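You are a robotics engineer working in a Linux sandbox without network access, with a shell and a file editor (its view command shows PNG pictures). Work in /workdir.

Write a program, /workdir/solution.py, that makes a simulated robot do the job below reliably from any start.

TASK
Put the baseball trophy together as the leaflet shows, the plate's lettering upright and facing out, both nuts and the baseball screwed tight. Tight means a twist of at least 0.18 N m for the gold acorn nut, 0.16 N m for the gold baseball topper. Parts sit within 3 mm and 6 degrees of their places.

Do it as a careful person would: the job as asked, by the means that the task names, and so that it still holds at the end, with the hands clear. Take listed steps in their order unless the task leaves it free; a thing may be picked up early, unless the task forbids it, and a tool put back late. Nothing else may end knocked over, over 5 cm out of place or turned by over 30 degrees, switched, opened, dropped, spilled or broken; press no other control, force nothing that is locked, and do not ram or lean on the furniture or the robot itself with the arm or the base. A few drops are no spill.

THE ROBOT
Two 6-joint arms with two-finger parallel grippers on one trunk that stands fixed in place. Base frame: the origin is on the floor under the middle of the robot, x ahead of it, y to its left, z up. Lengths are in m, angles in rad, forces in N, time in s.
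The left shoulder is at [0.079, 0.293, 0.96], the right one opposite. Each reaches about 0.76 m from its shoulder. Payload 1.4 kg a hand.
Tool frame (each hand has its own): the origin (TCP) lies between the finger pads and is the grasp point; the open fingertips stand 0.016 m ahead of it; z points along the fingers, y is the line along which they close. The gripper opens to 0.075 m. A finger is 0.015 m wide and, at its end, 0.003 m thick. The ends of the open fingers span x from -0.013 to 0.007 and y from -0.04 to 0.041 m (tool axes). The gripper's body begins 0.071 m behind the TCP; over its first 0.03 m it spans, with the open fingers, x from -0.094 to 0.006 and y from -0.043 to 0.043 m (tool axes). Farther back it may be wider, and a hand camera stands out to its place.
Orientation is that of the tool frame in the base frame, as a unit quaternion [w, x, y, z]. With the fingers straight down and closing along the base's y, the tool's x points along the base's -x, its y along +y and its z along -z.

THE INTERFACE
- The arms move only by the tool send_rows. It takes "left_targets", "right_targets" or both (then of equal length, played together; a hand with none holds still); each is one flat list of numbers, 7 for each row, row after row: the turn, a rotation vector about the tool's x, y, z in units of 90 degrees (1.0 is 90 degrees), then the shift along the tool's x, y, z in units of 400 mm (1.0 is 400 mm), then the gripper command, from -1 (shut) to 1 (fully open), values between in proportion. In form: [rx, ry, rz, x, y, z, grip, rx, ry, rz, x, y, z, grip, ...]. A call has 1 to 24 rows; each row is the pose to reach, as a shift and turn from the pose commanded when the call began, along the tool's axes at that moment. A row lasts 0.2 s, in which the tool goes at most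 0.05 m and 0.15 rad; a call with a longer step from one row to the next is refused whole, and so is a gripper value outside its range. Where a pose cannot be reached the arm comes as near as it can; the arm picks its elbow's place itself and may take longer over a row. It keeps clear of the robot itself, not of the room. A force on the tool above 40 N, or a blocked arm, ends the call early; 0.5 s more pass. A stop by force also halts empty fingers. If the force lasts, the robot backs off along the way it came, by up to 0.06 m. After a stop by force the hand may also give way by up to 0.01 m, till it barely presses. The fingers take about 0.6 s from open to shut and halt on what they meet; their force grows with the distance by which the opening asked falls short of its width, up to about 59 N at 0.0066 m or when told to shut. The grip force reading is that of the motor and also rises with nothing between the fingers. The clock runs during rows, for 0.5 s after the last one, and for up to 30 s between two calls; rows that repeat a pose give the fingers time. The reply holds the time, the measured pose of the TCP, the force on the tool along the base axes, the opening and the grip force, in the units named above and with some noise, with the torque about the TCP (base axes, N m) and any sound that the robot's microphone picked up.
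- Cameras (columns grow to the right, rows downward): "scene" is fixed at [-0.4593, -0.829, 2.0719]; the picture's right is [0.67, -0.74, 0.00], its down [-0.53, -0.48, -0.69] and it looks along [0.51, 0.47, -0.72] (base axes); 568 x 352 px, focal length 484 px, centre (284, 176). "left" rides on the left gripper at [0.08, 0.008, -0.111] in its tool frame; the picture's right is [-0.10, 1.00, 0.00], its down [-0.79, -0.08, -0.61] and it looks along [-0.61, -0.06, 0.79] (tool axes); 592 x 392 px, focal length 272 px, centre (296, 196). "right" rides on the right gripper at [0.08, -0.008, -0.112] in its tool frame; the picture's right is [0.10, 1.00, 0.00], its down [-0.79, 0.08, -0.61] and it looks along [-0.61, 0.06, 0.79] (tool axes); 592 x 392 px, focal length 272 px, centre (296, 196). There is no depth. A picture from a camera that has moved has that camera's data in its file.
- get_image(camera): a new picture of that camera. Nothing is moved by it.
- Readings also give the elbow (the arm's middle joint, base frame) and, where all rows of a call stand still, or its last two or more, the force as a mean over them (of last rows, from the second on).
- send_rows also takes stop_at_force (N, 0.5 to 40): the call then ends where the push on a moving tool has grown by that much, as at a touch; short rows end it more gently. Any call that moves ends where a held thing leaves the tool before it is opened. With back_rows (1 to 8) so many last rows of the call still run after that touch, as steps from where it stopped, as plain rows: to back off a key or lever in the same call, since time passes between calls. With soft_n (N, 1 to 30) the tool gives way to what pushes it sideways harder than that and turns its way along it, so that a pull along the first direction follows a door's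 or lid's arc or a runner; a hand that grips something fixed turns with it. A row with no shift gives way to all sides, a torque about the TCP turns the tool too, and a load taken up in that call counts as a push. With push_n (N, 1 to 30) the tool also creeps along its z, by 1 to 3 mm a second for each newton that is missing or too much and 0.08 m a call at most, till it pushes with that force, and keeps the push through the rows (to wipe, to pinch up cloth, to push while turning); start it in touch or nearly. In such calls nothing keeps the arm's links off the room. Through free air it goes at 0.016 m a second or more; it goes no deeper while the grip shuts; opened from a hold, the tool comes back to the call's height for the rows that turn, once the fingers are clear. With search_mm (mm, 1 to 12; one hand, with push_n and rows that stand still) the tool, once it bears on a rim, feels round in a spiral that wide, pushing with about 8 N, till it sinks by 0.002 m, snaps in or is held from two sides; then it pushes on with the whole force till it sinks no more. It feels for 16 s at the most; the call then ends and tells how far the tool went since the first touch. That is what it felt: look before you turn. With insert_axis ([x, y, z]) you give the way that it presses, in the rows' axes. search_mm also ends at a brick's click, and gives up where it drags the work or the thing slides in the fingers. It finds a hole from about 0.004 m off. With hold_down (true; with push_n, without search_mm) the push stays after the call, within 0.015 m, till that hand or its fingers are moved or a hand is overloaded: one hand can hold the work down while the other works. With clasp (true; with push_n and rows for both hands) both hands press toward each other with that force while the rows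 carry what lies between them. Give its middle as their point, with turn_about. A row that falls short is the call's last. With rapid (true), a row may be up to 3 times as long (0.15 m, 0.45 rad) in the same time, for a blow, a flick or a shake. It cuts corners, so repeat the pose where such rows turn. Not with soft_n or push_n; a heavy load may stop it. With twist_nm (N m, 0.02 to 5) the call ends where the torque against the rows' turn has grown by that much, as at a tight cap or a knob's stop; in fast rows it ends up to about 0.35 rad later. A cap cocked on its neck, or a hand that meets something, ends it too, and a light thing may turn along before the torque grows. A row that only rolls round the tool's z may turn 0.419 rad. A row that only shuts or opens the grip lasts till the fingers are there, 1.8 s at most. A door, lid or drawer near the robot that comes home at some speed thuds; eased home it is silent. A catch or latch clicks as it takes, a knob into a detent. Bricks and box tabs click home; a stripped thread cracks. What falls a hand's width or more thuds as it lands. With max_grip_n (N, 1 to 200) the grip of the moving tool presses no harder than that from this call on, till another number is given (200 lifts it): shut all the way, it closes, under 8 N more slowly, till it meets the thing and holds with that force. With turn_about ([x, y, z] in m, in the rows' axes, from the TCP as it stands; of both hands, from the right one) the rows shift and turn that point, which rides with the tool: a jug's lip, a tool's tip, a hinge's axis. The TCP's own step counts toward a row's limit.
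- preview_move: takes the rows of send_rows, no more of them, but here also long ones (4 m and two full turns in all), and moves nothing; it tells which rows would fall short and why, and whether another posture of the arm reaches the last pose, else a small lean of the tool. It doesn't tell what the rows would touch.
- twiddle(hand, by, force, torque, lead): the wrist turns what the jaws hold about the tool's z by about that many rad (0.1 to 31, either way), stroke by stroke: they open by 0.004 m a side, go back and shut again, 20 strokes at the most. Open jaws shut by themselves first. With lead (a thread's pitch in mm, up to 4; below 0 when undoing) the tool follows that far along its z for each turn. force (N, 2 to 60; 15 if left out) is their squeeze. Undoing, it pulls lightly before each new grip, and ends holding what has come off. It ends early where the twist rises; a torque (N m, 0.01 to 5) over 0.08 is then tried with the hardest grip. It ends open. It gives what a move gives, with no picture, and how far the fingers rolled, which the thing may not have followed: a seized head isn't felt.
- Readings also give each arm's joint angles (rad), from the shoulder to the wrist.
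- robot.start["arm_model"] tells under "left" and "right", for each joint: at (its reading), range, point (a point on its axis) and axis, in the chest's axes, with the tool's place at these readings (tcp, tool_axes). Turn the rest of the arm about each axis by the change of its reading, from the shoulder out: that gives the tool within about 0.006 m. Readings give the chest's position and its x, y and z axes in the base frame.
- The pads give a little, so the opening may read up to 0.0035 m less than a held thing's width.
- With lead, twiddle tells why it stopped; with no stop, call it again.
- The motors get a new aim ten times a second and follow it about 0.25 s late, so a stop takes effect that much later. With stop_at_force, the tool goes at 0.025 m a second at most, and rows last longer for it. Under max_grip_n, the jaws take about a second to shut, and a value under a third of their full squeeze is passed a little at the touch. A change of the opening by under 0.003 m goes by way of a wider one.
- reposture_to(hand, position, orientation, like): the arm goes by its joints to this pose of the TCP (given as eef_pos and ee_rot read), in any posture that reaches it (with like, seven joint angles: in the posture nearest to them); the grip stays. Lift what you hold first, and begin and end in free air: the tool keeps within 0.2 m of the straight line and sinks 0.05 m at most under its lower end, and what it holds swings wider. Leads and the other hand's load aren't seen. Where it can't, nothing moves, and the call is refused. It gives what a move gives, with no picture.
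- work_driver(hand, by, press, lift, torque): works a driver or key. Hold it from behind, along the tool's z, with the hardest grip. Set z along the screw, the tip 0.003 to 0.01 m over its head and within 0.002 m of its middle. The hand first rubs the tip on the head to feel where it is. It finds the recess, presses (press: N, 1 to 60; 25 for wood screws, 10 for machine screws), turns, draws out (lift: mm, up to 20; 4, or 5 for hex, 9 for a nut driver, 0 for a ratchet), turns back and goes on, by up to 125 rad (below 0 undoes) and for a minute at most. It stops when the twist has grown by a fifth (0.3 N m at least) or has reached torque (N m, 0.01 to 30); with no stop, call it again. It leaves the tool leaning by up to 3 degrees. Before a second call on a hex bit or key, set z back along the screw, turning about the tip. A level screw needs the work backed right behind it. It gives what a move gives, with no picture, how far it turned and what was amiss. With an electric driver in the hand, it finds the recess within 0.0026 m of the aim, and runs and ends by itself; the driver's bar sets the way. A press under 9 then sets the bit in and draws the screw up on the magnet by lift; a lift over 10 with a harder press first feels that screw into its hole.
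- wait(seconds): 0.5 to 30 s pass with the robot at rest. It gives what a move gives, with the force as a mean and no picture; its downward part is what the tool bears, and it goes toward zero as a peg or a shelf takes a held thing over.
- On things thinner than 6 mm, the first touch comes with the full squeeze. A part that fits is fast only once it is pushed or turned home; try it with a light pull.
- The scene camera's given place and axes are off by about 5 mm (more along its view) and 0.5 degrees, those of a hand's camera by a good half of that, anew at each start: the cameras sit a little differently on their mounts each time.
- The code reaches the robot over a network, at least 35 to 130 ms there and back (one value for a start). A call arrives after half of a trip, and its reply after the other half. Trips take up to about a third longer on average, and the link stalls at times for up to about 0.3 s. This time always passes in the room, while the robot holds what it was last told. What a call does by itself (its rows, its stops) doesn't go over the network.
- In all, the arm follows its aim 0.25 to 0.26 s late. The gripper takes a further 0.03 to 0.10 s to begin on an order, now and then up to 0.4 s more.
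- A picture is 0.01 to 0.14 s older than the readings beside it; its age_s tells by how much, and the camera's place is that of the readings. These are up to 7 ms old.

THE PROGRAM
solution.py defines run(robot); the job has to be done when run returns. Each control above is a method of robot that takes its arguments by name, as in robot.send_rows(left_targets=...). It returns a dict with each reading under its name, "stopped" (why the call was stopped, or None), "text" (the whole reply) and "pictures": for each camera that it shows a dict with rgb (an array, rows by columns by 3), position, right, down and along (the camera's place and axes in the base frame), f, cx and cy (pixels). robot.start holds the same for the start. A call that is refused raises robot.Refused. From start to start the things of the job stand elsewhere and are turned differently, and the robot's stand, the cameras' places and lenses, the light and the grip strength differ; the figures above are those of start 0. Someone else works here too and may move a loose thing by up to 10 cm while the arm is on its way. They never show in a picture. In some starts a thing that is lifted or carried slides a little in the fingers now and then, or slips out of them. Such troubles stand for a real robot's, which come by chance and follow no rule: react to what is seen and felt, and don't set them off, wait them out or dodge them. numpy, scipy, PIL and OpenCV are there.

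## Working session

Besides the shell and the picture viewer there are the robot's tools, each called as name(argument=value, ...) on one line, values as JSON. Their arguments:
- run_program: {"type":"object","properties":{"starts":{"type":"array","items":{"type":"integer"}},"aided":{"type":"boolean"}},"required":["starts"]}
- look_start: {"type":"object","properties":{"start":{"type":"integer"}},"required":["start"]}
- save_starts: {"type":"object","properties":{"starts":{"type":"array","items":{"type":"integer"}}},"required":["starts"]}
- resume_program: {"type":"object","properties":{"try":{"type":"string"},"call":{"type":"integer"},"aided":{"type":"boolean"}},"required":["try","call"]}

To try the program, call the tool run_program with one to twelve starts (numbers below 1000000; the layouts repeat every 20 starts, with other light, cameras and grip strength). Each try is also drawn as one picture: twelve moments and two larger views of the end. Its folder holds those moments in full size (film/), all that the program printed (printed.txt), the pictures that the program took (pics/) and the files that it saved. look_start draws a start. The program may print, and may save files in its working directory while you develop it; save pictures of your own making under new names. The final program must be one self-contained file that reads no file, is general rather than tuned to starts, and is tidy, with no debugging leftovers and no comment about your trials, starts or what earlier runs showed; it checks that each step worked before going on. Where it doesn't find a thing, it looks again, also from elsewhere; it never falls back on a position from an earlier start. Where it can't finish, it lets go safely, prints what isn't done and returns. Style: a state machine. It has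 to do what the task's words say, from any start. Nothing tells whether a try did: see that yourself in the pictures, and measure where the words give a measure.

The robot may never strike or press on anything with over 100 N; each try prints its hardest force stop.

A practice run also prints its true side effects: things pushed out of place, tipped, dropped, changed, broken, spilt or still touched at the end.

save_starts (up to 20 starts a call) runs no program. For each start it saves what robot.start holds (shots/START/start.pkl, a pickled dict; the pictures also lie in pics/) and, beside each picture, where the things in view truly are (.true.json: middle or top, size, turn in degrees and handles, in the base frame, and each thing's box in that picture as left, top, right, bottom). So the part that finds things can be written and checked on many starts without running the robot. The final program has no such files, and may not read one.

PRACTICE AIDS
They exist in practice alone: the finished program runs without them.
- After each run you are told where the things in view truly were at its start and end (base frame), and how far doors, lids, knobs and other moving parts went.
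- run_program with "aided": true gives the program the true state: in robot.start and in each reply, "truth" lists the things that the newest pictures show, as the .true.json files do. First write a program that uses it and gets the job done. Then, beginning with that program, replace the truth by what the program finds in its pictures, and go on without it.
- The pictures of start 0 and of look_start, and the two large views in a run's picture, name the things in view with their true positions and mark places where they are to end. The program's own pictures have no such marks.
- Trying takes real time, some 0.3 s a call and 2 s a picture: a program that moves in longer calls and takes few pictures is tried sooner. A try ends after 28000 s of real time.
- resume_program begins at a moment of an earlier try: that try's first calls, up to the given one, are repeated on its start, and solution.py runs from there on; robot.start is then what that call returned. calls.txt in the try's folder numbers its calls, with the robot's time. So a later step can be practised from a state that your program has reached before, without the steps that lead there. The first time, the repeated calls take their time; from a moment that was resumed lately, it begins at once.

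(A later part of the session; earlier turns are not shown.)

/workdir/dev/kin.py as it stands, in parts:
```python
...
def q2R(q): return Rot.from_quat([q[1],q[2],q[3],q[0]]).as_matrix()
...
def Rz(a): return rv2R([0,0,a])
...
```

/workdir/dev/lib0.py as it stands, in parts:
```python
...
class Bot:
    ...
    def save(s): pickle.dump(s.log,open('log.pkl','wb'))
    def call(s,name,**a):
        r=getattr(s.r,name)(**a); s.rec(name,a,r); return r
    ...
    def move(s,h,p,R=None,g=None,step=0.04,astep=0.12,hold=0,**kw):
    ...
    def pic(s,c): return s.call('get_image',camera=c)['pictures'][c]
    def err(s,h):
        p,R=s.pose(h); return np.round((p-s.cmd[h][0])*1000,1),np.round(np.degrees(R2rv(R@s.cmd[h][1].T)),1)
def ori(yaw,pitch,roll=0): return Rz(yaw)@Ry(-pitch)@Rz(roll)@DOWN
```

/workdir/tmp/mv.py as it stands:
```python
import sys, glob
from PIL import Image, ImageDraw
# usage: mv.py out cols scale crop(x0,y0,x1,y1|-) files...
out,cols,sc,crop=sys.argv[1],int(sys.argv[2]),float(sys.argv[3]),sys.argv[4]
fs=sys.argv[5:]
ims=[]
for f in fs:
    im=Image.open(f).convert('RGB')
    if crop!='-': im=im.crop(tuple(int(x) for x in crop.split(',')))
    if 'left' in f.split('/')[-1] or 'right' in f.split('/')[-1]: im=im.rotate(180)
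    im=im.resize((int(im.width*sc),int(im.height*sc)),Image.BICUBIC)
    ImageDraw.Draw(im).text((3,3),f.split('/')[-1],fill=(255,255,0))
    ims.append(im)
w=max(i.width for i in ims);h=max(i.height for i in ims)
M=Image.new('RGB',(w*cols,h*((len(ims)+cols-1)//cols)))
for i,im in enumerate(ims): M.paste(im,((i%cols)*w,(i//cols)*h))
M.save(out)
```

View /workdir/tmp/a.png

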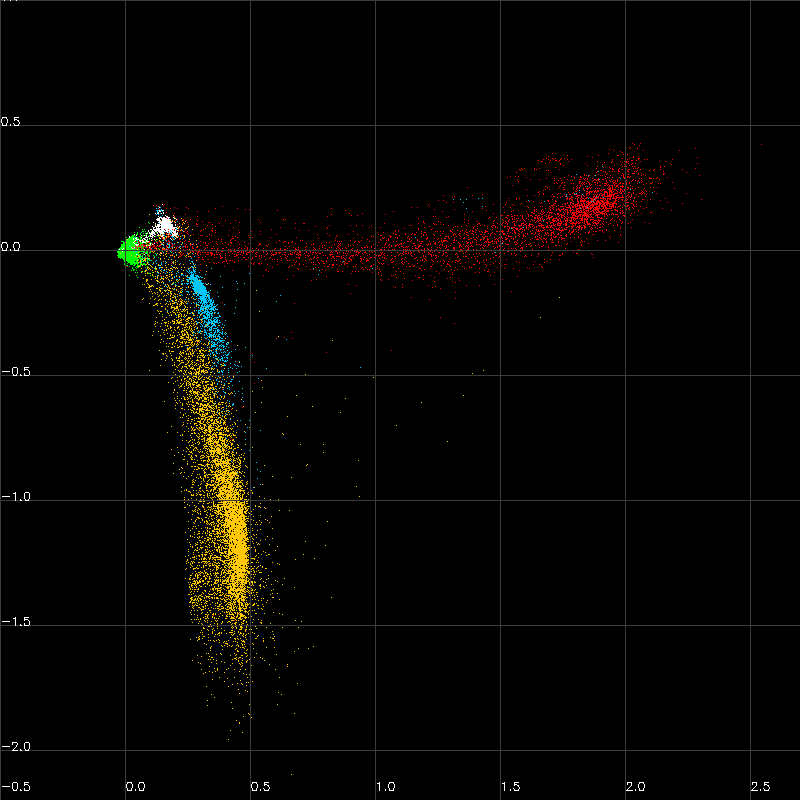

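```bash
cd /workdir; cat > solution.py <<'E'
import sys; sys.path.insert(0,'/workdir/dev')
from lib0 import *
def run(robot):
    b=Bot(robot); h='right'
    T={}
    for t in robot.start['truth']: T.setdefault(t['name'],[]).append(np.array(t['centre']))
    def tr():
        r=b.call('get_image',camera='scene'); print([ (t['centre'],t['yaw'],t['tilt']) for t in r['truth'] if 'base' in t['name']])
    def st(n): print(n,b.err(h),b.last[h+'_force'],b.last[h+'_moment'],b.last[h+'_finger_gap'],b.last[h+'_gripper_force'])
    try:
        B=T['marble trophy base'][0]
        b.move(h,[0.40,-0.3,0.93],ori(0,0))
        b.move(h,[0.46,-0.42,0.90],ori(0,0.1))
        for hh in ('left','right'):
          if hh=='left': b.move(hh,[0.38,0.3,0.92],ori(0,0.1))
          for g in (1,0.3,-0.3,-1):
            b.move(hh,b.cmd[hh][0],g=g,hold=4); print(g,b.last[hh+'_finger_gap'],b.last[hh+'_gripper_force']); b.pic(hh)
        # side view of the right gripper by the left camera
        b.move(h,[0.38,-0.05,0.93],ori(0,0),g=1)
        b.move('left',[0.36,0.14,0.96],ori(-0.9,0.6,-0.6),g=1,hold=1); b.pic('left')
        b.move(h,[0.38,-0.05,0.93],ori(0.6,0,0.9),g=1,hold=1); b.pic('left')
        b.move(h,[0.38,-0.05,0.93],ori(0.6,0,0.9),g=-1,hold=4); b.pic('left')
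        b.move('left',[0.34,0.25,0.96],ori(0,0))
        H=B+np.array([-0.031,0.0016,0]); H[2]=0.765
        R=ori(0,0,np.pi/2-0.05)
        b.move(h,[H[0]-0.03,H[1],0.93],R,g=0)
        b.move(h,[H[0],H[1],0.80],R,hold=1); st('above'); b.pic(h)
        b.move(h,[H[0],H[1],0.75],R,step=0.005,stop_at_force=5); st('down'); print(b.last['text']); b.pic(h)
        b.move(h,b.cmd[h][0]+[0,0,0.003],g=-1,hold=4); st('grip'); tr()
        for i in range(4):
            b.move(h,b.cmd[h][0]+[-0.02,0,0],step=0.005); st('drag'); tr()
        b.move(h,b.cmd[h][0]+[0,0.03,0],step=0.005); st('drag'); tr()
        b.move(h,b.cmd[h][0],Rz(0.3)@R,astep=0.03); st('turn'); tr()
        b.move(h,b.cmd[h][0],g=0,hold=3)
        b.move(h,b.cmd[h][0]+[0,0,0.15]); tr()
    finally: b.save()
E
```

```text
(no output)
```

run_program(starts=[16], aided=true)

```text
start 16: the program ran to its end; ended at 56 s after 49 calls; force stops 0; side effects: none; picture: runs/006_start16/film.png
truly, at the start (base frame, m): lettered plate middle [0.286, -0.038, 0.744], turned -67.0 degrees; gold foot ring middle [0.383, 0.056, 0.728], turned 62.0 degrees; red column middle [0.5, -0.027, 0.762], turned 62.0 degrees; gold foot ring middle [0.46, -0.351, 0.728], turned 31.0 degrees; red column middle [0.331, -0.389, 0.762], turned -89.0 degrees; marble top slab middle [0.412, -0.507, 0.733], turned -95.0 degrees; gold acorn nut middle [0.554, 0.052, 0.74], turned 52.0 degrees; gold acorn nut middle [0.302, -0.296, 0.74], turned -144.0 degrees; gold baseball topper middle [0.498, 0.228, 0.763], turned -95.0 degrees; slotted block middle [0.286, -0.038, 0.726], turned -67.0 degrees; marble trophy base middle [0.433, -0.162, 0.796], turned -93.0 degrees; leaflet middle [0.713, -0.184,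 0.853], turned -95.0 degrees
truly, at the end (base frame, m): lettered plate middle [0.286, -0.038, 0.744], turned -67.0 degrees; gold foot ring middle [0.383, 0.056, 0.728], turned 62.0 degrees; red column middle [0.5, -0.027, 0.762], turned 62.0 degrees; gold foot ring middle [0.46, -0.351, 0.728], turned 31.0 degrees; red column middle [0.331, -0.389, 0.762], turned -89.0 degrees; marble top slab middle [0.412, -0.507, 0.733], turned -95.0 degrees; gold acorn nut middle [0.554, 0.052, 0.74], turned 52.0 degrees; gold acorn nut middle [0.302, -0.296, 0.74], turned -144.0 degrees; gold baseball topper middle [0.498, 0.228, 0.763], turned -95.0 degrees; slotted block middle [0.286, -0.038, 0.726], turned -67.0 degrees; marble trophy base middle [0.433, -0.162, 0.796], turned -93.0 degrees; leaflet middle [0.713, -0.184, 0.853], turned -95.0 degrees; folded grey jeans middle [0.48, 0.607, 0.76], turned -92.0 degrees; folded grey jeans middle [0.488, 0.608, 0.733], turned -95.0 degrees
])) [-4.8, -0.5, 5.2] [0.34, -0.54, 0.14] 0.0374 0.1
  ! 31 send_rows stopped in row 2 (right hand): the force on the tool changed by as much as was asked; the commanded pose now lies on the row's line, as far along as the tool got {}
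down (array([-4. ,  1.1, 58.3]), array([-0.1,  0.5,  0.4])) [0.1, -0.1, -1.1] [0.03, -0.01, 0.01] 0.0378 0.1
time_s: 39.0
left_eef_pos: [0.339, 0.2494, 0.9604]
left_ee_rot: [0.003, 0.007, 1.0, -0.003]
left_force: [0.4, 0.1, -0.7]
left_moment: [0.02, 0.02, 0.01]
left_finger_gap: 0.0745
left_gripper_force: 0.2
left_joint angles: [0.155, 0.204, 0.0, 1.676, 1.253, 1.567, 0.141]
left_elbow: [0.1327, 0.2867, 1.2203]
right_eef_pos: [0.398, -0.1593, 0.8083]
right_ee_rot: [-0.004, -0.691, 0.722, 0.002]
right_force: [0.1, -0.1, -1.1]
right_moment: [0.03, -0.01, 0.01]
right_finger_gap: 0.0378
right_gripper_force: 0.1
right_joint angles: [0.496, 0.611, 0.0, 1.73, 0.81, 1.569, -1.03]
right_elbow: [0.2122, -0.2178, 1.1744]
right joints allow a turn about the tool's z of: [3.142, -0.873]
chest position: [-0.0001, -0.0001, 0.9599]
chest axes: [[1.0, 0.0, 0.0], [0.0, 1.0, 0.0], [0.0, 0.0, 1.0]]
stopped in row 2 (right hand): the force on the tool changed by as much as was asked; the commanded pose now lies on the row's line, as far along as the tool got
grip (array([-4. ,  0.5, 56.8]), array([-0.1,  0.7,  0.3])) [-0.2, -0.6, -2.3] [0.08, -0.02, 0.03] 0.0 45.4
[([0.498, 0.228, 0.763], -95.0, 0), ([0.433, -0.162, 0.796], -93.0, 0)]
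drag (array([-0.3, -1.1, 60.6]), array([-0.1,  0.6, -0.1])) [3.4, 1.2, -0.4] [-0.03, 0.05, 0.02] 0.0 46.5
[([0.498, 0.228, 0.763], -95.0, 0), ([0.433, -0.162, 0.796], -93.0, 0)]
drag (array([ 0.1, -0.7, 61. ]), array([-0.1,  0.6, -0.1])) [2.2, 1.0, -0.7] [0.01, 0.06, 0.02] 0.0 45.7
[([0.498, 0.228, 0.763], -95.0, 0), ([0.433, -0.162, 0.796], -93.0, 0)]
drag (array([-0.4, -0.2, 61. ]), array([-0.1,  0.6, -0.1])) [3.2, 1.8, -1.3] [-0.05, 0.03, 0.01] 0.0 45.6
[([0.498, 0.228, 0.763], -95.0, 0), ([0.433, -0.162, 0.796], -93.0, 0)]
drag (array([-0.1, -0.6, 61.3]), array([-0.1,  0.6, -0.1])) [2.2, 0.7, -0.5] [0.0, 0.06, -0.01] 0.0 45.8
[([0.498, 0.228, 0.763], -95.0, 0), ([0.433, -0.162, 0.796], -93.0, 0)]
drag (array([-0.4, -1.6, 64.3]), array([ 0.5, -0.2, -0.1])) [-2.2, -3.4, 0.5] [0.04, 0.0, 0.04] 0.0 46.6
[([0.433, -0.162, 0.796], -93.0, 0)]
turn (array([ 0.1, -0.3, 61.1]), array([-0.2,  0.5, -0.5])) [2.7, 1.6, 0.0] [-0.04, 0.05, -0.03] 0.0 45.8
[([0.433, -0.162, 0.796], -93.0, 0)]
[([0.433, -0.162, 0.796], -93.0, 0)]
```

```bash
cd /workdir; python3 - <<'E'
s=open('/workdir/solution.py').read()
a=s.index("        b.move(h,[0.46,-0.42"); b=s.index("        H=B+np")
s=s[:a]+s[b:]
s=s.replace(",stop_at_force=5); st('down'); print(b.last['text'])","); st('down')").replace("b.cmd[h][0]+[0,0,0.003],g=-1","b.cmd[h][0]+[0,0,0.008],g=-1")
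open('/workdir/solution.py','w').write(s)
E
ls runs/006_start16/pics/*.png | xargs -n1 basename | tr '\n' ' '; fs=($(ls runs/006_start16/pics/0*_left.png | grep -v 000_)); python3 tmp/mv.py tmp/a.png 3 1 - ${fs[@]:1:6}; head -12 runs/006_start16/printed.txt
```

```text
000_left.png 000_right.png 000_scene.png 006_left.png 008_left.png 010_left.png 013_left.png 015_right.png 017_right.png 020_right.png 022_right.png 026_left.png 028_left.png 031_left.png 036_right.png 038_right.png 040_scene.png 042_scene.png 044_scene.png 046_scene.png 048_scene.png 050_scene.png 052_scene.png 055_scene.png 1 0.0751 0.0
0.3 0.049 0.0
-0.3 0.026 0.0
-1 0.0002 46.0
1 0.0747 0.0
0.3 0.0489 0.0
-0.3 0.0261 0.0
-1 0.0002 46.0
above (array([ 0.6,  3. , 14.4]), array([ 0.3, -0.8,  0.3])) [-4.8, -0.5, 5.2] [0.34, -0.54, 0.14] 0.0374 0.1
  ! 31 send_rows stopped in row 2 (right hand): the force on the tool changed by as much as was asked; the commanded pose now lies on the row's line, as far along as the tool got {}
down (array([-4. ,  1.1, 58.3]), array([-0.1,  0.5,  0.4])) [0.1, -0.1, -1.1] [0.03, -0.01, 0.01] 0.0378 0.1
time_s: 39.0
```

View /workdir/tmp/a.png

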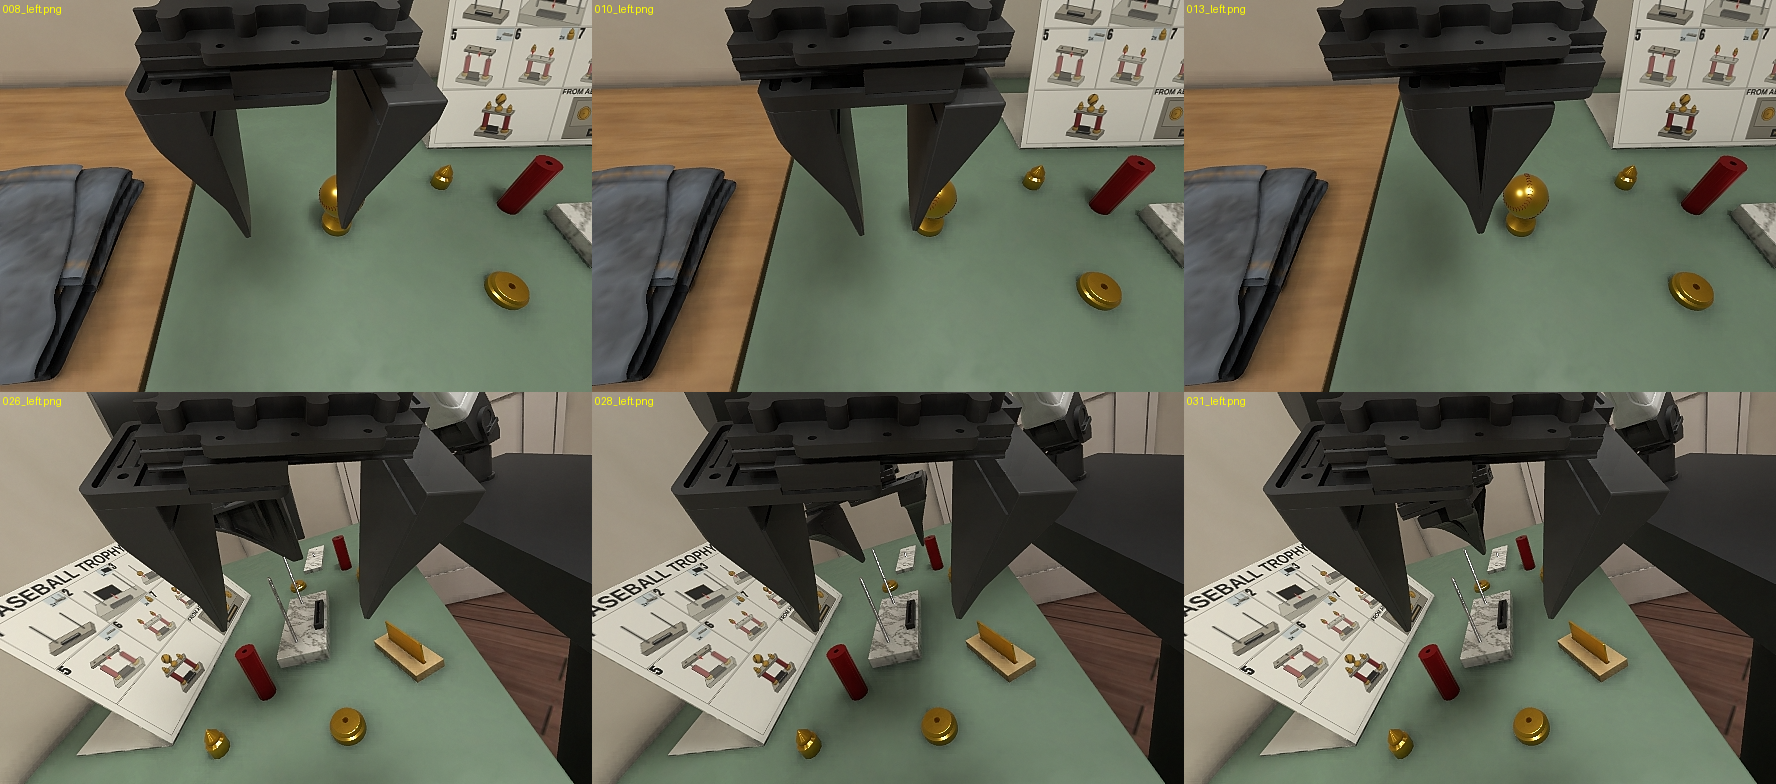

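run_program(starts=[16], aided=true)

```text
start 16: the program ran to its end; ended at 26 s after 23 calls; force stops 0; side effects: none; picture: runs/007_start16/film.png
truly, at the start (base frame, m): lettered plate middle [0.286, -0.038, 0.744], turned -67.0 degrees; gold foot ring middle [0.383, 0.056, 0.728], turned 62.0 degrees; red column middle [0.5, -0.027, 0.762], turned 62.0 degrees; gold foot ring middle [0.46, -0.351, 0.728], turned 31.0 degrees; red column middle [0.331, -0.389, 0.762], turned -89.0 degrees; marble top slab middle [0.412, -0.507, 0.733], turned -95.0 degrees; gold acorn nut middle [0.554, 0.052, 0.74], turned 52.0 degrees; gold acorn nut middle [0.302, -0.296, 0.74], turned -144.0 degrees; gold baseball topper middle [0.498, 0.228, 0.763], turned -95.0 degrees; slotted block middle [0.286, -0.038, 0.726], turned -67.0 degrees; marble trophy base middle [0.433, -0.162, 0.796], turned -93.0 degrees; leaflet middle [0.713, -0.184, 0.853], turned -95.0 degrees
truly, at the end (base frame, m): lettered plate middle [0.271, -0.037, 0.744], turned -83.0 degrees; gold foot ring middle [0.383, 0.056, 0.728], turned 62.0 degrees; red column middle [0.5, -0.027, 0.762], turned 62.0 degrees; gold foot ring middle [0.46, -0.351, 0.728], turned 31.0 degrees; red column middle [0.331, -0.389, 0.762], turned -89.0 degrees; marble top slab middle [0.412, -0.507, 0.733], turned -95.0 degrees; gold acorn nut middle [0.554, 0.052, 0.74], turned 52.0 degrees; gold acorn nut middle [0.302, -0.296, 0.74], turned -144.0 degrees; gold baseball topper middle [0.498, 0.228, 0.763], turned -95.0 degrees; marble trophy base middle [0.351, -0.138, 0.796], turned -81.0 degrees; slotted block middle [0.271, -0.037, 0.726], turned -83.0 degrees; leaflet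 middle [0.713, -0.184, 0.853], turned -95.0 degrees
above (array([-2.8,  3.4,  8.7]), array([0.5, 0.3, 0.3])) [-2.3, 0.5, 4.5] [0.1, -0.18, 0.08] 0.0375 0.0
down (array([-3.4,  3.2,  9.1]), array([0.3, 0.6, 0.4])) [-2.6, -0.3, 4.5] [0.05, -0.08, 0.08] 0.0379 0.0
grip (array([0.7, 3.3, 1.9]), array([ 0.5, -0.2,  0.3])) [1.5, 1.8, -0.3] [-0.15, 0.31, -0.08] 0.0159 60.1
[([0.498, 0.228, 0.763], -95.0, 0), ([0.432, -0.162, 0.796], -93.0, 0)]
drag (array([16.8,  5. ,  2.1]), array([ 1. , -2.9,  0.5])) [8.2, 3.7, 0.6] [-0.31, 0.34, -0.02] 0.0159 60.1
[([0.498, 0.228, 0.763], -95.0, 0), ([0.427, -0.162, 0.798], -93.0, 4)]
drag (array([31.8,  5.3,  2.1]), array([ 1.1, -6. ,  1.2])) [8.4, 1.3, 0.4] [-0.15, 0.21, 0.15] 0.0159 60.3
[([0.498, 0.228, 0.763], -95.0, 0), ([0.421, -0.161, 0.8], -92.0, 7)]
drag (array([28.5,  5.4,  2.3]), array([ 1.2, -5.5,  0.5])) [8.0, 2.7, 0.1] [-0.19, 0.2, 0.02] 0.0159 60.4
[([0.498, 0.228, 0.763], -95.0, 0), ([0.398, -0.161, 0.8], -93.0, 7)]
drag (array([27.2,  6.1,  2.2]), array([ 1.2, -5.4,  0.4])) [6.1, 1.1, 0.2] [-0.07, 0.2, -0.05] 0.0159 60.2
[([0.498, 0.228, 0.763], -95.0, 0), ([0.377, -0.16, 0.799], -93.0, 6)]
drag (array([ 11.1, -11.1,   2.6]), array([-0.8, -2.2, -1.4])) [0.8, -6.6, -0.3] [0.44, 0.18, -0.11] 0.0159 60.0
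[([0.498, 0.228, 0.763], -95.0, 0), ([0.362, -0.15, 0.798], -95.0, 3)]
turn (array([-0.7, -5.7,  2.7]), array([-1. ,  0.2, -4.4])) [4.5, 3.4, 0.3] [-0.25, 0.38, -0.65] 0.016 59.9
[([0.498, 0.228, 0.763], -95.0, 0), ([0.351, -0.138, 0.796], -81.0, 0)]
[([0.498, 0.228, 0.763], -95.0, 0), ([0.351, -0.138, 0.796], -81.0, 0)]
```

```bash
cd /workdir; cat > dev/vis0.py <<'E'
import numpy as np, cv2
from kin import *
TABLE,GOLD,RED,STONE,DARK,WOOD,STEEL,HAND=range(8)
CHROMA=np.array([[0,0],[.42,-1.1],[1.7,.1],[.17,.10],[.17,.10],[.3,-.17],[.17,.1],[.17,.1]])
class Piece:
    def __init__(s,v,planes,colour,edges=True):
        s.v=v; s.planes=planes; s.colour=colour; s.edges=edges
        s.mid=(v.min(0)+v.max(0))/2; s.rad=np.linalg.norm(v-s.mid,axis=1).max()
def box(x,y,z0,z1,colour,at=(0,0),edges=True):
    lo=np.array([at[0]-x/2,at[1]-y/2,z0]); hi=np.array([at[0]+x/2,at[1]+y/2,z1])
    v=np.array([[a,b,c] for a in (lo[0],hi[0]) for b in (lo[1],hi[1]) for c in (z0,z1)])
    return Piece(v,np.vstack([np.c_[np.eye(3),-hi],np.c_[-np.eye(3),lo]]),colour,edges)
def lathe(profile,colour,at=(0,0),edges=True):
    a=np.arange(48)*np.pi/24; c,sn=np.cos(a),np.sin(a)
    v=np.vstack([np.c_[at[0]+r*c,at[1]+r*sn,np.full(48,z)] for r,z in profile])
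    pl=[[0,0,-1,profile[0][1]],[0,0,1,-profile[-1][1]]]
    for (r0,z0),(r1,z1) in zip(profile,profile[1:]):
        nr,nz=np.array([z1-z0,r0-r1])/np.hypot(z1-z0,r0-r1)
        pl+=[[nr*x,nr*y,nz,-nr*(r0+x*at[0]+y*at[1])-nz*z0] for x,y in zip(c[::3],sn[::3])]
    return Piece(v,np.array(pl),colour,edges)
class View:
    def __init__(s,pic):
        s.R=Rot.from_matrix(np.c_[pic['right'],pic['down'],pic['along']]).as_matrix(); s.p=np.array(pic['position'],float)
        s.f=pic['f']; s.c=np.array([pic['cx']-.5,pic['cy']-.5]); s.rgb=pic['rgb']; s.h,s.w=s.rgb.shape[:2]
        im=s.rgb.astype(np.float32); L=np.log(cv2.GaussianBlur(im,(0,0),0.8)+6)
        a,b=L[...,0]-L[...,1],L[...,2]-L[...,1]
        m=(a+b<-0.12)&(a<0.0)&(b>-0.45)&(L[...,1]>3.9)
        for _ in range(3):
            a0,b0=np.median(a[m]),np.median(b[m]); m=(np.hypot(a-a0,b-b0)<0.06)&(L[...,1]>3.9)
        s.level=np.exp(np.median(L[...,1][m])); s.wb=(a0,b0)
        s.im=(im/np.exp([a0,0,b0])).astype(np.float32); a=a-a0; b=b-b0; lum=np.exp(L[...,1])/s.level
        up=lambda x,lo,hi: np.clip((x-lo)/(hi-lo),0,1)
        red=up(a,.55,.8)*up(b,-.55,-.35); gold=up(-b,.25,.5)*(1-red)
        wood=up(a,.15,.25)*up(-b,0,.08)*(1-gold)*(1-red)
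        green=(1-up(.85*a+.5*b,.06,.13))*(1-gold)*up(lum,.15,.3)
        rest=np.clip(1-red-gold-wood-green,0,1); dark=up(-lum,-.6,-.4)
        s.maps=np.stack([green,gold,red,rest*up(lum,.25,.45),rest*dark,wood,rest,rest]).astype(np.float32)
    def px(s,X):
        Y=(X-s.p)@s.R; return s.f*Y[...,:2]/Y[...,2:]+s.c,Y[...,2]
    def rays(s,u): return np.c_[(u-s.c)/s.f,np.ones(len(u))]@s.R.T
def sample(im,u):
    u=u.astype(np.float32)
    return cv2.remap(im,u[...,0],u[...,1],cv2.INTER_LINEAR,borderMode=cv2.BORDER_REPLICATE)
class Thing:
    def __init__(s,name,pieces,p,R): s.name=name; s.pieces=pieces; s.p=np.array(p,float); s.R=R
def cast(view,things,u):
    D=view.rays(u); depth=np.full(len(u),np.inf); who=np.full(len(u),-1); col=np.full(len(u),TABLE); dd=(D*D).sum(1)
    for i,t in enumerate(things):
        o=(view.p-t.p)@t.R; d=D@t.R
        for j,pc in enumerate(t.pieces):
            w=pc.mid-o; k=np.flatnonzero(w@w-(d@w)**2/dd<pc.rad**2)
            if not len(k): continue
            den=d[k]@pc.planes[:,:3].T+1e-12; tt=-(pc.planes[:,:3]@o+pc.planes[:,3])/den
            tin=np.where(den<0,tt,-np.inf).max(1); tout=np.where(den>0,tt,np.inf).min(1)
            hit=(tin<tout)&(tin>0)&(tin<depth[k]); k=k[hit]
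            depth[k]=tin[hit]; who[k]=i*100+j; col[k]=pc.colour
    return depth,who,col
def outline(view,things,gap=3.0):
    out=[]
    for i,t in enumerate(things):
        for j,pc in enumerate(t.pieces):
            if not pc.edges: continue
            u,z=view.px(pc.v@t.R.T+t.p)
            if z.min()<0.03 or (u.max(0)<0).any() or (u.min(0)>[view.w,view.h]).any(): continue
            a=cv2.convexHull(u.astype(np.float32),returnPoints=False)[:,0]; b=np.roll(a,-1)
            e=u[b]-u[a]; ln=np.linalg.norm(e,axis=1)+1e-9; cum=np.r_[0,np.cumsum(ln)]
            sp=min(gap,cum[-1]/24); at=np.arange(sp/2,cum[-1],sp); k=np.searchsorted(cum,at)-1; w=(at-cum[k])/ln[k]
            n=np.c_[e[k,1],-e[k,0]]/ln[k,None]; a,b=a[k],b[k]; uu=u[a]+w[:,None]*e[k]
            w=w*z[a]/(w*z[a]+(1-w)*z[b])
            out.append(np.c_[np.full(len(k),i),np.full(len(k),j),np.full(len(k),pc.colour),a,b,w,uu,n,z[a]+w*(z[b]-z[a]),pc.v[a]+w[:,None]*(pc.v[b]-pc.v[a])])
    o=np.vstack(out); o=o[(o[:,6:8]>3).all(1)&(o[:,6:8]<[view.w-4,view.h-4]).all(1)]
    u,n,z,cin=o[:,6:8],o[:,8:10],o[:,10],o[:,2].astype(int)
    tn=np.c_[-n[:,1],n[:,0]]
    depth,who,col=[x.reshape(5,-1) for x in cast(view,things,np.vstack([u-.7*n,u-2*n+tn,u+1*n,u+2.5*n+tn,u+2.5*n-tn]))]
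    ok=(who[0]==o[:,0]*100+o[:,1])&(col[1]==cin)&(col[2]!=cin)&(col[2]==col[3])&(col[3]==col[4])&(depth[3]>z-0.01)&(col[2]!=HAND)
    ok&=~((cin==STEEL)&(col[2]==STONE))
    o=o[ok]
    return dict(t=o[:,0].astype(int),j=o[:,1].astype(int),cin=cin[ok],cout=col[2][ok],a=o[:,3].astype(int),b=o[:,4].astype(int),w=o[:,5],u=o[:,6:8],n=o[:,8:10],X=o[:,11:14])
def pick(o,m): return {k:v[m] for k,v in o.items()}
def lookup(view,cls,u):
    x=np.clip(np.rint(u[...,0]).astype(int),0,view.w-1); y=np.clip(np.rint(u[...,1]).astype(int),0,view.h-1)
    return view.maps[cls,y,x]
def best_shift(view,o,reach,step=2):
    g=np.arange(-reach,reach+1,step); S=np.stack(np.meshgrid(g,g),-1).reshape(-1,1,2)
    o=pick(o,np.linspace(0,len(o['u'])-1,min(150,len(o['u']))).astype(int))
    sc=(lookup(view,o['cin'],o['u']-2*o['n']+S)*lookup(view,o['cout'],o['u']+2.5*o['n']+S)).mean(1)
    k=sc.argmax(); return S[k,0],sc[k]
UNIT=np.exp(np.c_[CHROMA[:,0],np.zeros(8),CHROMA[:,1]]); UNIT/=np.linalg.norm(UNIT,axis=1)[:,None]
MODE=['chroma']
def measure(view,o,reach,shift=0):
    s=np.arange(-reach-3,reach+3.01,.5); u,n=o['u']+shift,o['n']; tn=np.c_[-n[:,1],n[:,0]]
    U=u[:,None]+s[None,:,None]*n[:,None]
    P=sum(sample(view.im,U+k*tn[:,None]) for k in (-1,0,1))/3
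    pin=lookup(view,o['cin'][:,None],U); pout=lookup(view,o['cout'][:,None],U)
    fit=np.maximum(pin[:,:-12],pin[:,2:-10])*np.maximum(pout[:,12:],pout[:,10:-2])
    ci,co=UNIT[o['cin']],UNIT[o['cout']]
    w=ci-(ci*co).sum(1)[:,None]*co; w[o['cin']==DARK]=-1; w[o['cout']==DARK]=1
    w/=np.linalg.norm(w,axis=1)[:,None]+1e-9
    ker=np.array([.3,.7,1,.7,0,-.7,-1,-.7,-.3]); ker/=ker[:4].sum()
    G=np.einsum('nsck,k->nsc',np.lib.stride_tricks.sliding_window_view(P,9,axis=1),ker)[:,2:-2]
    g=np.einsum('nsc,nc->ns',G,w)
    idx=np.arange(len(u))
    k=(g*(fit+.05))[:,1:-1].argmax(1)+1
    if MODE[0]=='local':
        w2=P[idx,k+2]-P[idx,k+10]; w2/=np.linalg.norm(w2,axis=1)[:,None]+1e-9
        w2=w2+w; w2/=np.linalg.norm(w2,axis=1)[:,None]+1e-9
        g=np.einsum('nsc,nc->ns',G,w2)
    for _ in range(2): k=np.clip(k+(g[idx,k+1]>g[idx,k]).astype(int)-(g[idx,k-1]>g[idx,k]),1,g.shape[1]-2)
    l,c,r=g[idx,k-1],g[idx,k],g[idx,k+1]
    d=s[6+k]+.25*(r-l)/np.maximum(2*c-l-r,1e-6)
    ok=(c>=l)&(c>=r)&(fit[idx,k]>.4)&(c>3)
    m=dict(o); m['m']=u+d[:,None]*n; m['g']=c
    return pick(m,ok)
E
cat > dev/shapes0.py <<'E'
from vis0 import *
P0=dict(bx=190,by=85,bz=24,hx=82,hy=16,hz=35,hc=-30,rx=62,ry=10,rr=3,rz=151,
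 r0=21,rz1=8,r2=17.5,rz2=11,r3=17,rz3=16, cr=15,cz=85, sx=170,sy=52,sz=12,
 n0=13.3,nz1=15,n2=10,nz2=20,n3=10,nz3=24,nz4=40, t0=18,tz1=8,t2=7,tz2=24,tr=27,tc=60, kx=90,ky=44,kz=13,px=70,py=3,pz=44)
def shapes(P):
    p={k:v/1000 for k,v in P.items()}; g=type('o',(),p)
    rod=[(g.rr,g.bz),(g.rr,g.rz-.001),(g.rr-.001,g.rz)]
    return {'marble trophy base':[box(g.bx,g.by,0,g.bz,STONE),box(g.hx,g.hy,g.bz,g.hz,DARK,(0,g.hc)),lathe(rod,STEEL,(g.rx,g.ry)),lathe(rod,STEEL,(-g.rx,g.ry))],
     'gold foot ring':[lathe([(g.r0,0),(g.r0,g.rz1),(g.r2,g.rz2)],GOLD),lathe([(g.r2,g.rz2),(g.r3,g.rz3)],GOLD)],
     'red column':[lathe([(g.cr,0),(g.cr,g.cz)],RED)],
     'marble top slab':[box(g.sx,g.sy,0,g.sz,STONE)],
     'gold acorn nut':[lathe([(g.n0,0),(g.n0,g.nz1),(g.n2,g.nz2)],GOLD),lathe([(g.n2,g.nz2),(g.n3,g.nz3),(0.0005,g.nz4)],GOLD)],
     'gold baseball topper':[lathe([(g.t0,0),(g.t0,g.tz1),(g.t2,g.tz2)],GOLD),lathe([(g.t2,g.tz2),(g.t2,.036)],GOLD,edges=False),lathe([(g.tr*np.sin(a),g.tc-g.tr*np.cos(a)) for a in np.linspace(.2,np.pi-.1,15)],GOLD)],
     'slotted block':[box(g.kx,g.ky,0,g.kz,WOOD),box(g.px,g.py,g.kz,g.pz,GOLD,edges=False)]}
E
cat > tmp/fing.py <<'E'
import sys; sys.path.insert(0,'dev')
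from vis0 import *
import pickle
from PIL import Image
L=pickle.load(open('runs/006_start16/log.pkl','rb'))
ims=[]
for n,a,c,r in L:
    if n!='get_image': last=r; continue
    h=a['camera']
    if h=='scene' or len(ims)>=8: continue
    pic=r['pictures'][h]; v=View(pic); Rt=q2R(last[h+'_ee_rot']); pt=np.array(last[h+'_eef_pos'])
    print(h,last[h+'_finger_gap'],np.round(Rt.T@(v.p-pt),4),np.round((Rt.T@v.R).T,3).tolist(),v.wb,v.level)
    im=cv2.resize(pic['rgb'],None,fx=6,fy=6,interpolation=cv2.INTER_CUBIC); g=last[h+'_finger_gap']/2
    for y in (-g,g):
        for x,z,col in [(0,0,(255,0,0)),(0,.016,(0,255,255)),(.007,.016,(0,0,255)),(-.013,.016,(255,255,0)),(0,-.02,(255,0,255)),(0,-.04,(255,0,255))]:
            u,_=v.px(pt+Rt@[x,y,z]); cv2.circle(im,tuple(np.rint((u+.5)*6-.5).astype(int).tolist()),4,col,-1)
    ims.append(im[130*6:250*6,200*6:392*6][::-1,::-1])
M=np.vstack([np.hstack([ims[0],ims[3]]),np.hstack([ims[4],ims[7]])])
Image.fromarray(M).resize((M.shape[1]*2//3,M.shape[0]*2//3)).save('tmp/a.png')
E
python3 tmp/fing.py
```

```text
left 0.0751 [ 0.0791  0.0081 -0.1126] [[-0.099, 0.995, 0.0], [-0.789, -0.078, -0.61], [-0.607, -0.06, 0.792]] (np.float32(-0.14027548), np.float32(-0.18368053)) 124.76034
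left 0.049 [ 0.0794  0.0083 -0.1125] [[-0.099, 0.995, 0.001], [-0.788, -0.078, -0.61], [-0.607, -0.061, 0.792]] (np.float32(-0.13991165), np.float32(-0.18241382)) 130.85742
left 0.026 [ 0.0794  0.0082 -0.1125] [[-0.098, 0.995, -0.0], [-0.788, -0.078, -0.611], [-0.608, -0.06, 0.792]] (np.float32(-0.14061809), np.float32(-0.18279195)) 125.84945
left 0.0002 [ 0.0793  0.0082 -0.1125] [[-0.098, 0.995, 0.0], [-0.789, -0.078, -0.609], [-0.606, -0.06, 0.793]] (np.float32(-0.1405325), np.float32(-0.18330193)) 123.183014
right 0.0747 [ 0.0803 -0.0069 -0.112 ] [[0.098, 0.995, -0.001], [-0.788, 0.077, -0.611], [-0.608, 0.06, 0.791]] (np.float32(-0.11371493), np.float32(-0.18919933)) 104.59262
right 0.0489 [ 0.0806 -0.0069 -0.1121] [[0.096, 0.995, 0.0], [-0.788, 0.076, -0.611], [-0.608, 0.059, 0.791]] (np.float32(-0.11402273), np.float32(-0.18905497)) 104.916504
right 0.0261 [ 0.0805 -0.0066 -0.1122] [[0.096, 0.995, 0.001], [-0.787, 0.076, -0.612], [-0.609, 0.058, 0.791]] (np.float32(-0.114331484), np.float32(-0.18960977)) 101.34077
right 0.0002 [ 0.0805 -0.0065 -0.1122] [[0.096, 0.995, 0.001], [-0.788, 0.077, -0.611], [-0.609, 0.058, 0.791]] (np.float32(-0.11391544), np.float32(-0.18904257)) 108.197845
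```

View /workdir/tmp/a.png

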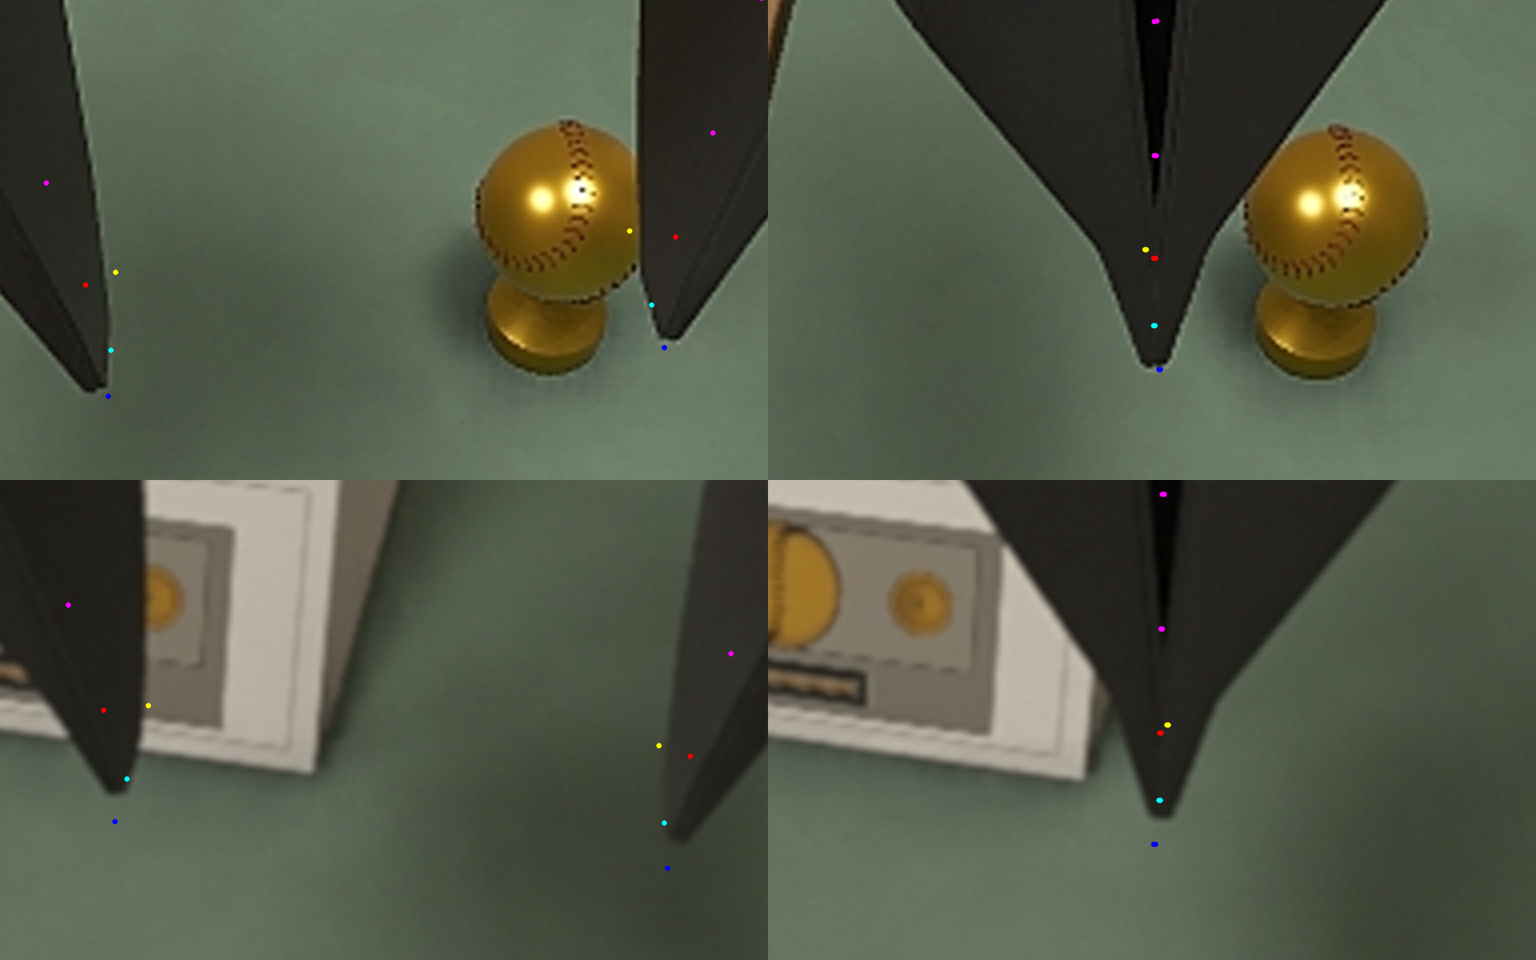

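```bash
cd /workdir; cat > tmp/fing2.py <<'E'
import sys; sys.path.insert(0,'dev')
from vis0 import *
import pickle
from PIL import Image
np.set_printoptions(linewidth=200,suppress=True,precision=1)
S=[pickle.load(open(f'shots/{s}/start.pkl','rb')) for s in range(20)]
for h in ('left','right'):
    ref=None
    for i,d in enumerate(S[:12]):
        v=View(d['pictures'][h]); Rt=q2R(d[h+'_ee_rot']); pt=np.array(d[h+'_eef_pos'])
        g=v.rgb.max(2).astype(np.float32); g=cv2.GaussianBlur(g,(0,0),1)
        m=(g<0.6*v.level)
        tips=[]
        for y in (-.0375,.0375):
            u,_=v.px(pt+Rt@[.005,y,.016]); x0,y0=np.rint(u).astype(int)
            w=m[y0-12:y0+20,x0-12:x0+13]; n,lab=cv2.connectedComponents(w.astype(np.uint8)); w=(lab==np.bincount(lab[-1][lab[-1]>0]).argmax()) if lab[-1].any() else w
            ys,xs=np.nonzero(w); k=ys<=ys.min()+1
            tips+=[xs[k].mean()+x0-12,ys.min()+y0-12,u[0],u[1]]
        print(h,i,1000*Rt.T@(v.p-pt),np.array(tips)[[0,1,4,5]],np.array(tips)[[0,1,4,5]]-np.array(tips)[[2,3,6,7]])
E
python3 tmp/fing2.py
```

```text
left 0 [  80.7    8.4 -112.6] [224.  166.  370.5 153. ] [-2.1 -0.9  7.5 -2.3]
left 1 [  80.6    7.8 -112.6] [222.5 166.  370.1 153. ] [-4.7 -1.3  6.  -2.9]
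left 2 [  80.6    8.  -112.6] [217.5 163.  368.3 149. ] [-9.9 -3.7  4.  -5.9]
left 3 [  79.8    7.7 -112.7] [220.5 154.  374.8 154. ] [ -6.6 -11.8  10.4  -0.1]
left 4 [  79.7    7.5 -112.4] [218.5 170.  365.5 157. ] [-9.2  4.3  0.2  2.9]
left 5 [  80.7    7.6 -112.5] [226.6 163.  370.7 151. ] [-1.3 -4.6  5.8 -5. ]
left 6 [  79.8    7.2 -112.4] [217.3 172.  360.  159. ] [-10.5   5.6  -5.4   4.2]
left 7 [  79.3    7.7 -112.4] [221.1 161.  369.2 147. ] [-5.8 -4.5  4.5 -6.7]
left 8 [  79.4    7.6 -112.4] [231.5 171.  374.3 159. ] [4.4 5.6 9.4 5.4]
left 9 [  79.5    8.2 -112.4] [223.5 171.  367.5 158. ] [-2.3  5.2  4.   3.9]
left 10 [  81.     8.1 -112.6] [224.5 157.  369.  156. ] [ -2.1 -10.4   5.7   0.2]
left 11 [  80.9    7.5 -112.4] [220.9 159.  372.  144. ] [ -7.3  -8.6   6.9 -12. ]
right 0 [  80.9   -9.1 -112.3] [222. 155. 370. 168.] [-6.6 -1.5  4.6 -0.1]
right 1 [  79.6   -9.  -112.3] [219.3 154.  365.  168. ] [-9.4 -0.5 -1.3  2. ]
right 2 [  80.    -9.3 -112.4] [218.3 143.  370.  155. ] [-11.  -11.9   3.4 -11.6]
right 3 [  78.9   -6.7 -112.4] [233.  140.  366.3 165. ] [  8.6 -12.3   3.7   0.9]
right 4 [  79.3   -7.  -112.3] [213. 144. 367. 166.] [-12.3  -9.2   3.7   0.8]
right 5 [  78.4   -8.5 -112. ] [223.3 152.  369.  166. ] [-4.2 -1.   3.   1.3]
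right 6 [  79.1   -7.6 -112.2] [226.7 142.  361.5 167. ] [  0.9 -11.8  -2.3   1.2]
right 7 [  79.6   -6.8 -112.4] [223. 142. 369. 162.] [ -1.8 -12.1   6.5  -3.8]
right 8 [  79.6   -7.  -112.3] [220.8 142.  362.  167. ] [ -4.2 -12.4  -0.7   1. ]
right 9 [  80.6   -6.9 -111.7] [226.3 154.  370.5 167. ] [ 1.8 -1.5  8.2 -0.3]
right 10 [  80.4   -9.4 -112. ] [218.8 149.  363.1 162. ] [-10.9  -6.9  -3.9  -5.5]
right 11 [  79.2   -8.8 -112.2] [228.  142.  367.8 161. ] [ -0.1 -11.7   1.7  -4.3]
```

```bash
cd /workdir; cat > tmp/fing3.py <<'E'
import sys; sys.path.insert(0,'dev')
from vis0 import *
import pickle
from PIL import Image
L=pickle.load(open('runs/006_start16/log.pkl','rb'))
ims=[]
for n,a,c,r in L:
    if n!='get_image': last=r; continue
    h=a['camera']
    if h=='scene' or len(ims)>=8: continue
    im=r['pictures'][h]['rgb']
    im=(255*(im/255.)**0.6).astype(np.uint8)
    im=cv2.resize(im[140:392,70:530],None,fx=2,fy=2,interpolation=cv2.INTER_CUBIC)
    for x in range(80,530,20):
        cv2.line(im,((x-70)*2,0),((x-70)*2,503),(0,0,255) if x%100 else (255,0,0),1) if x%100==0 else None
        for y in range(140,392,20): cv2.circle(im,((x-70)*2,(y-140)*2),1,(255,255,0),-1)
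        if x%40==0: cv2.putText(im,str(x),((x-70)*2-12,12),0,0.4,(255,255,255))
    for y in range(160,392,20): cv2.putText(im,str(y),(0,(y-140)*2+4),0,0.4,(255,255,255))
    ims.append(im)
M=np.vstack([np.hstack([ims[0],ims[3]]),np.hstack([ims[4],ims[7]])])
Image.fromarray(M).save('tmp/a.png')
E
python3 tmp/fing3.py
```

```text
(no output)
```

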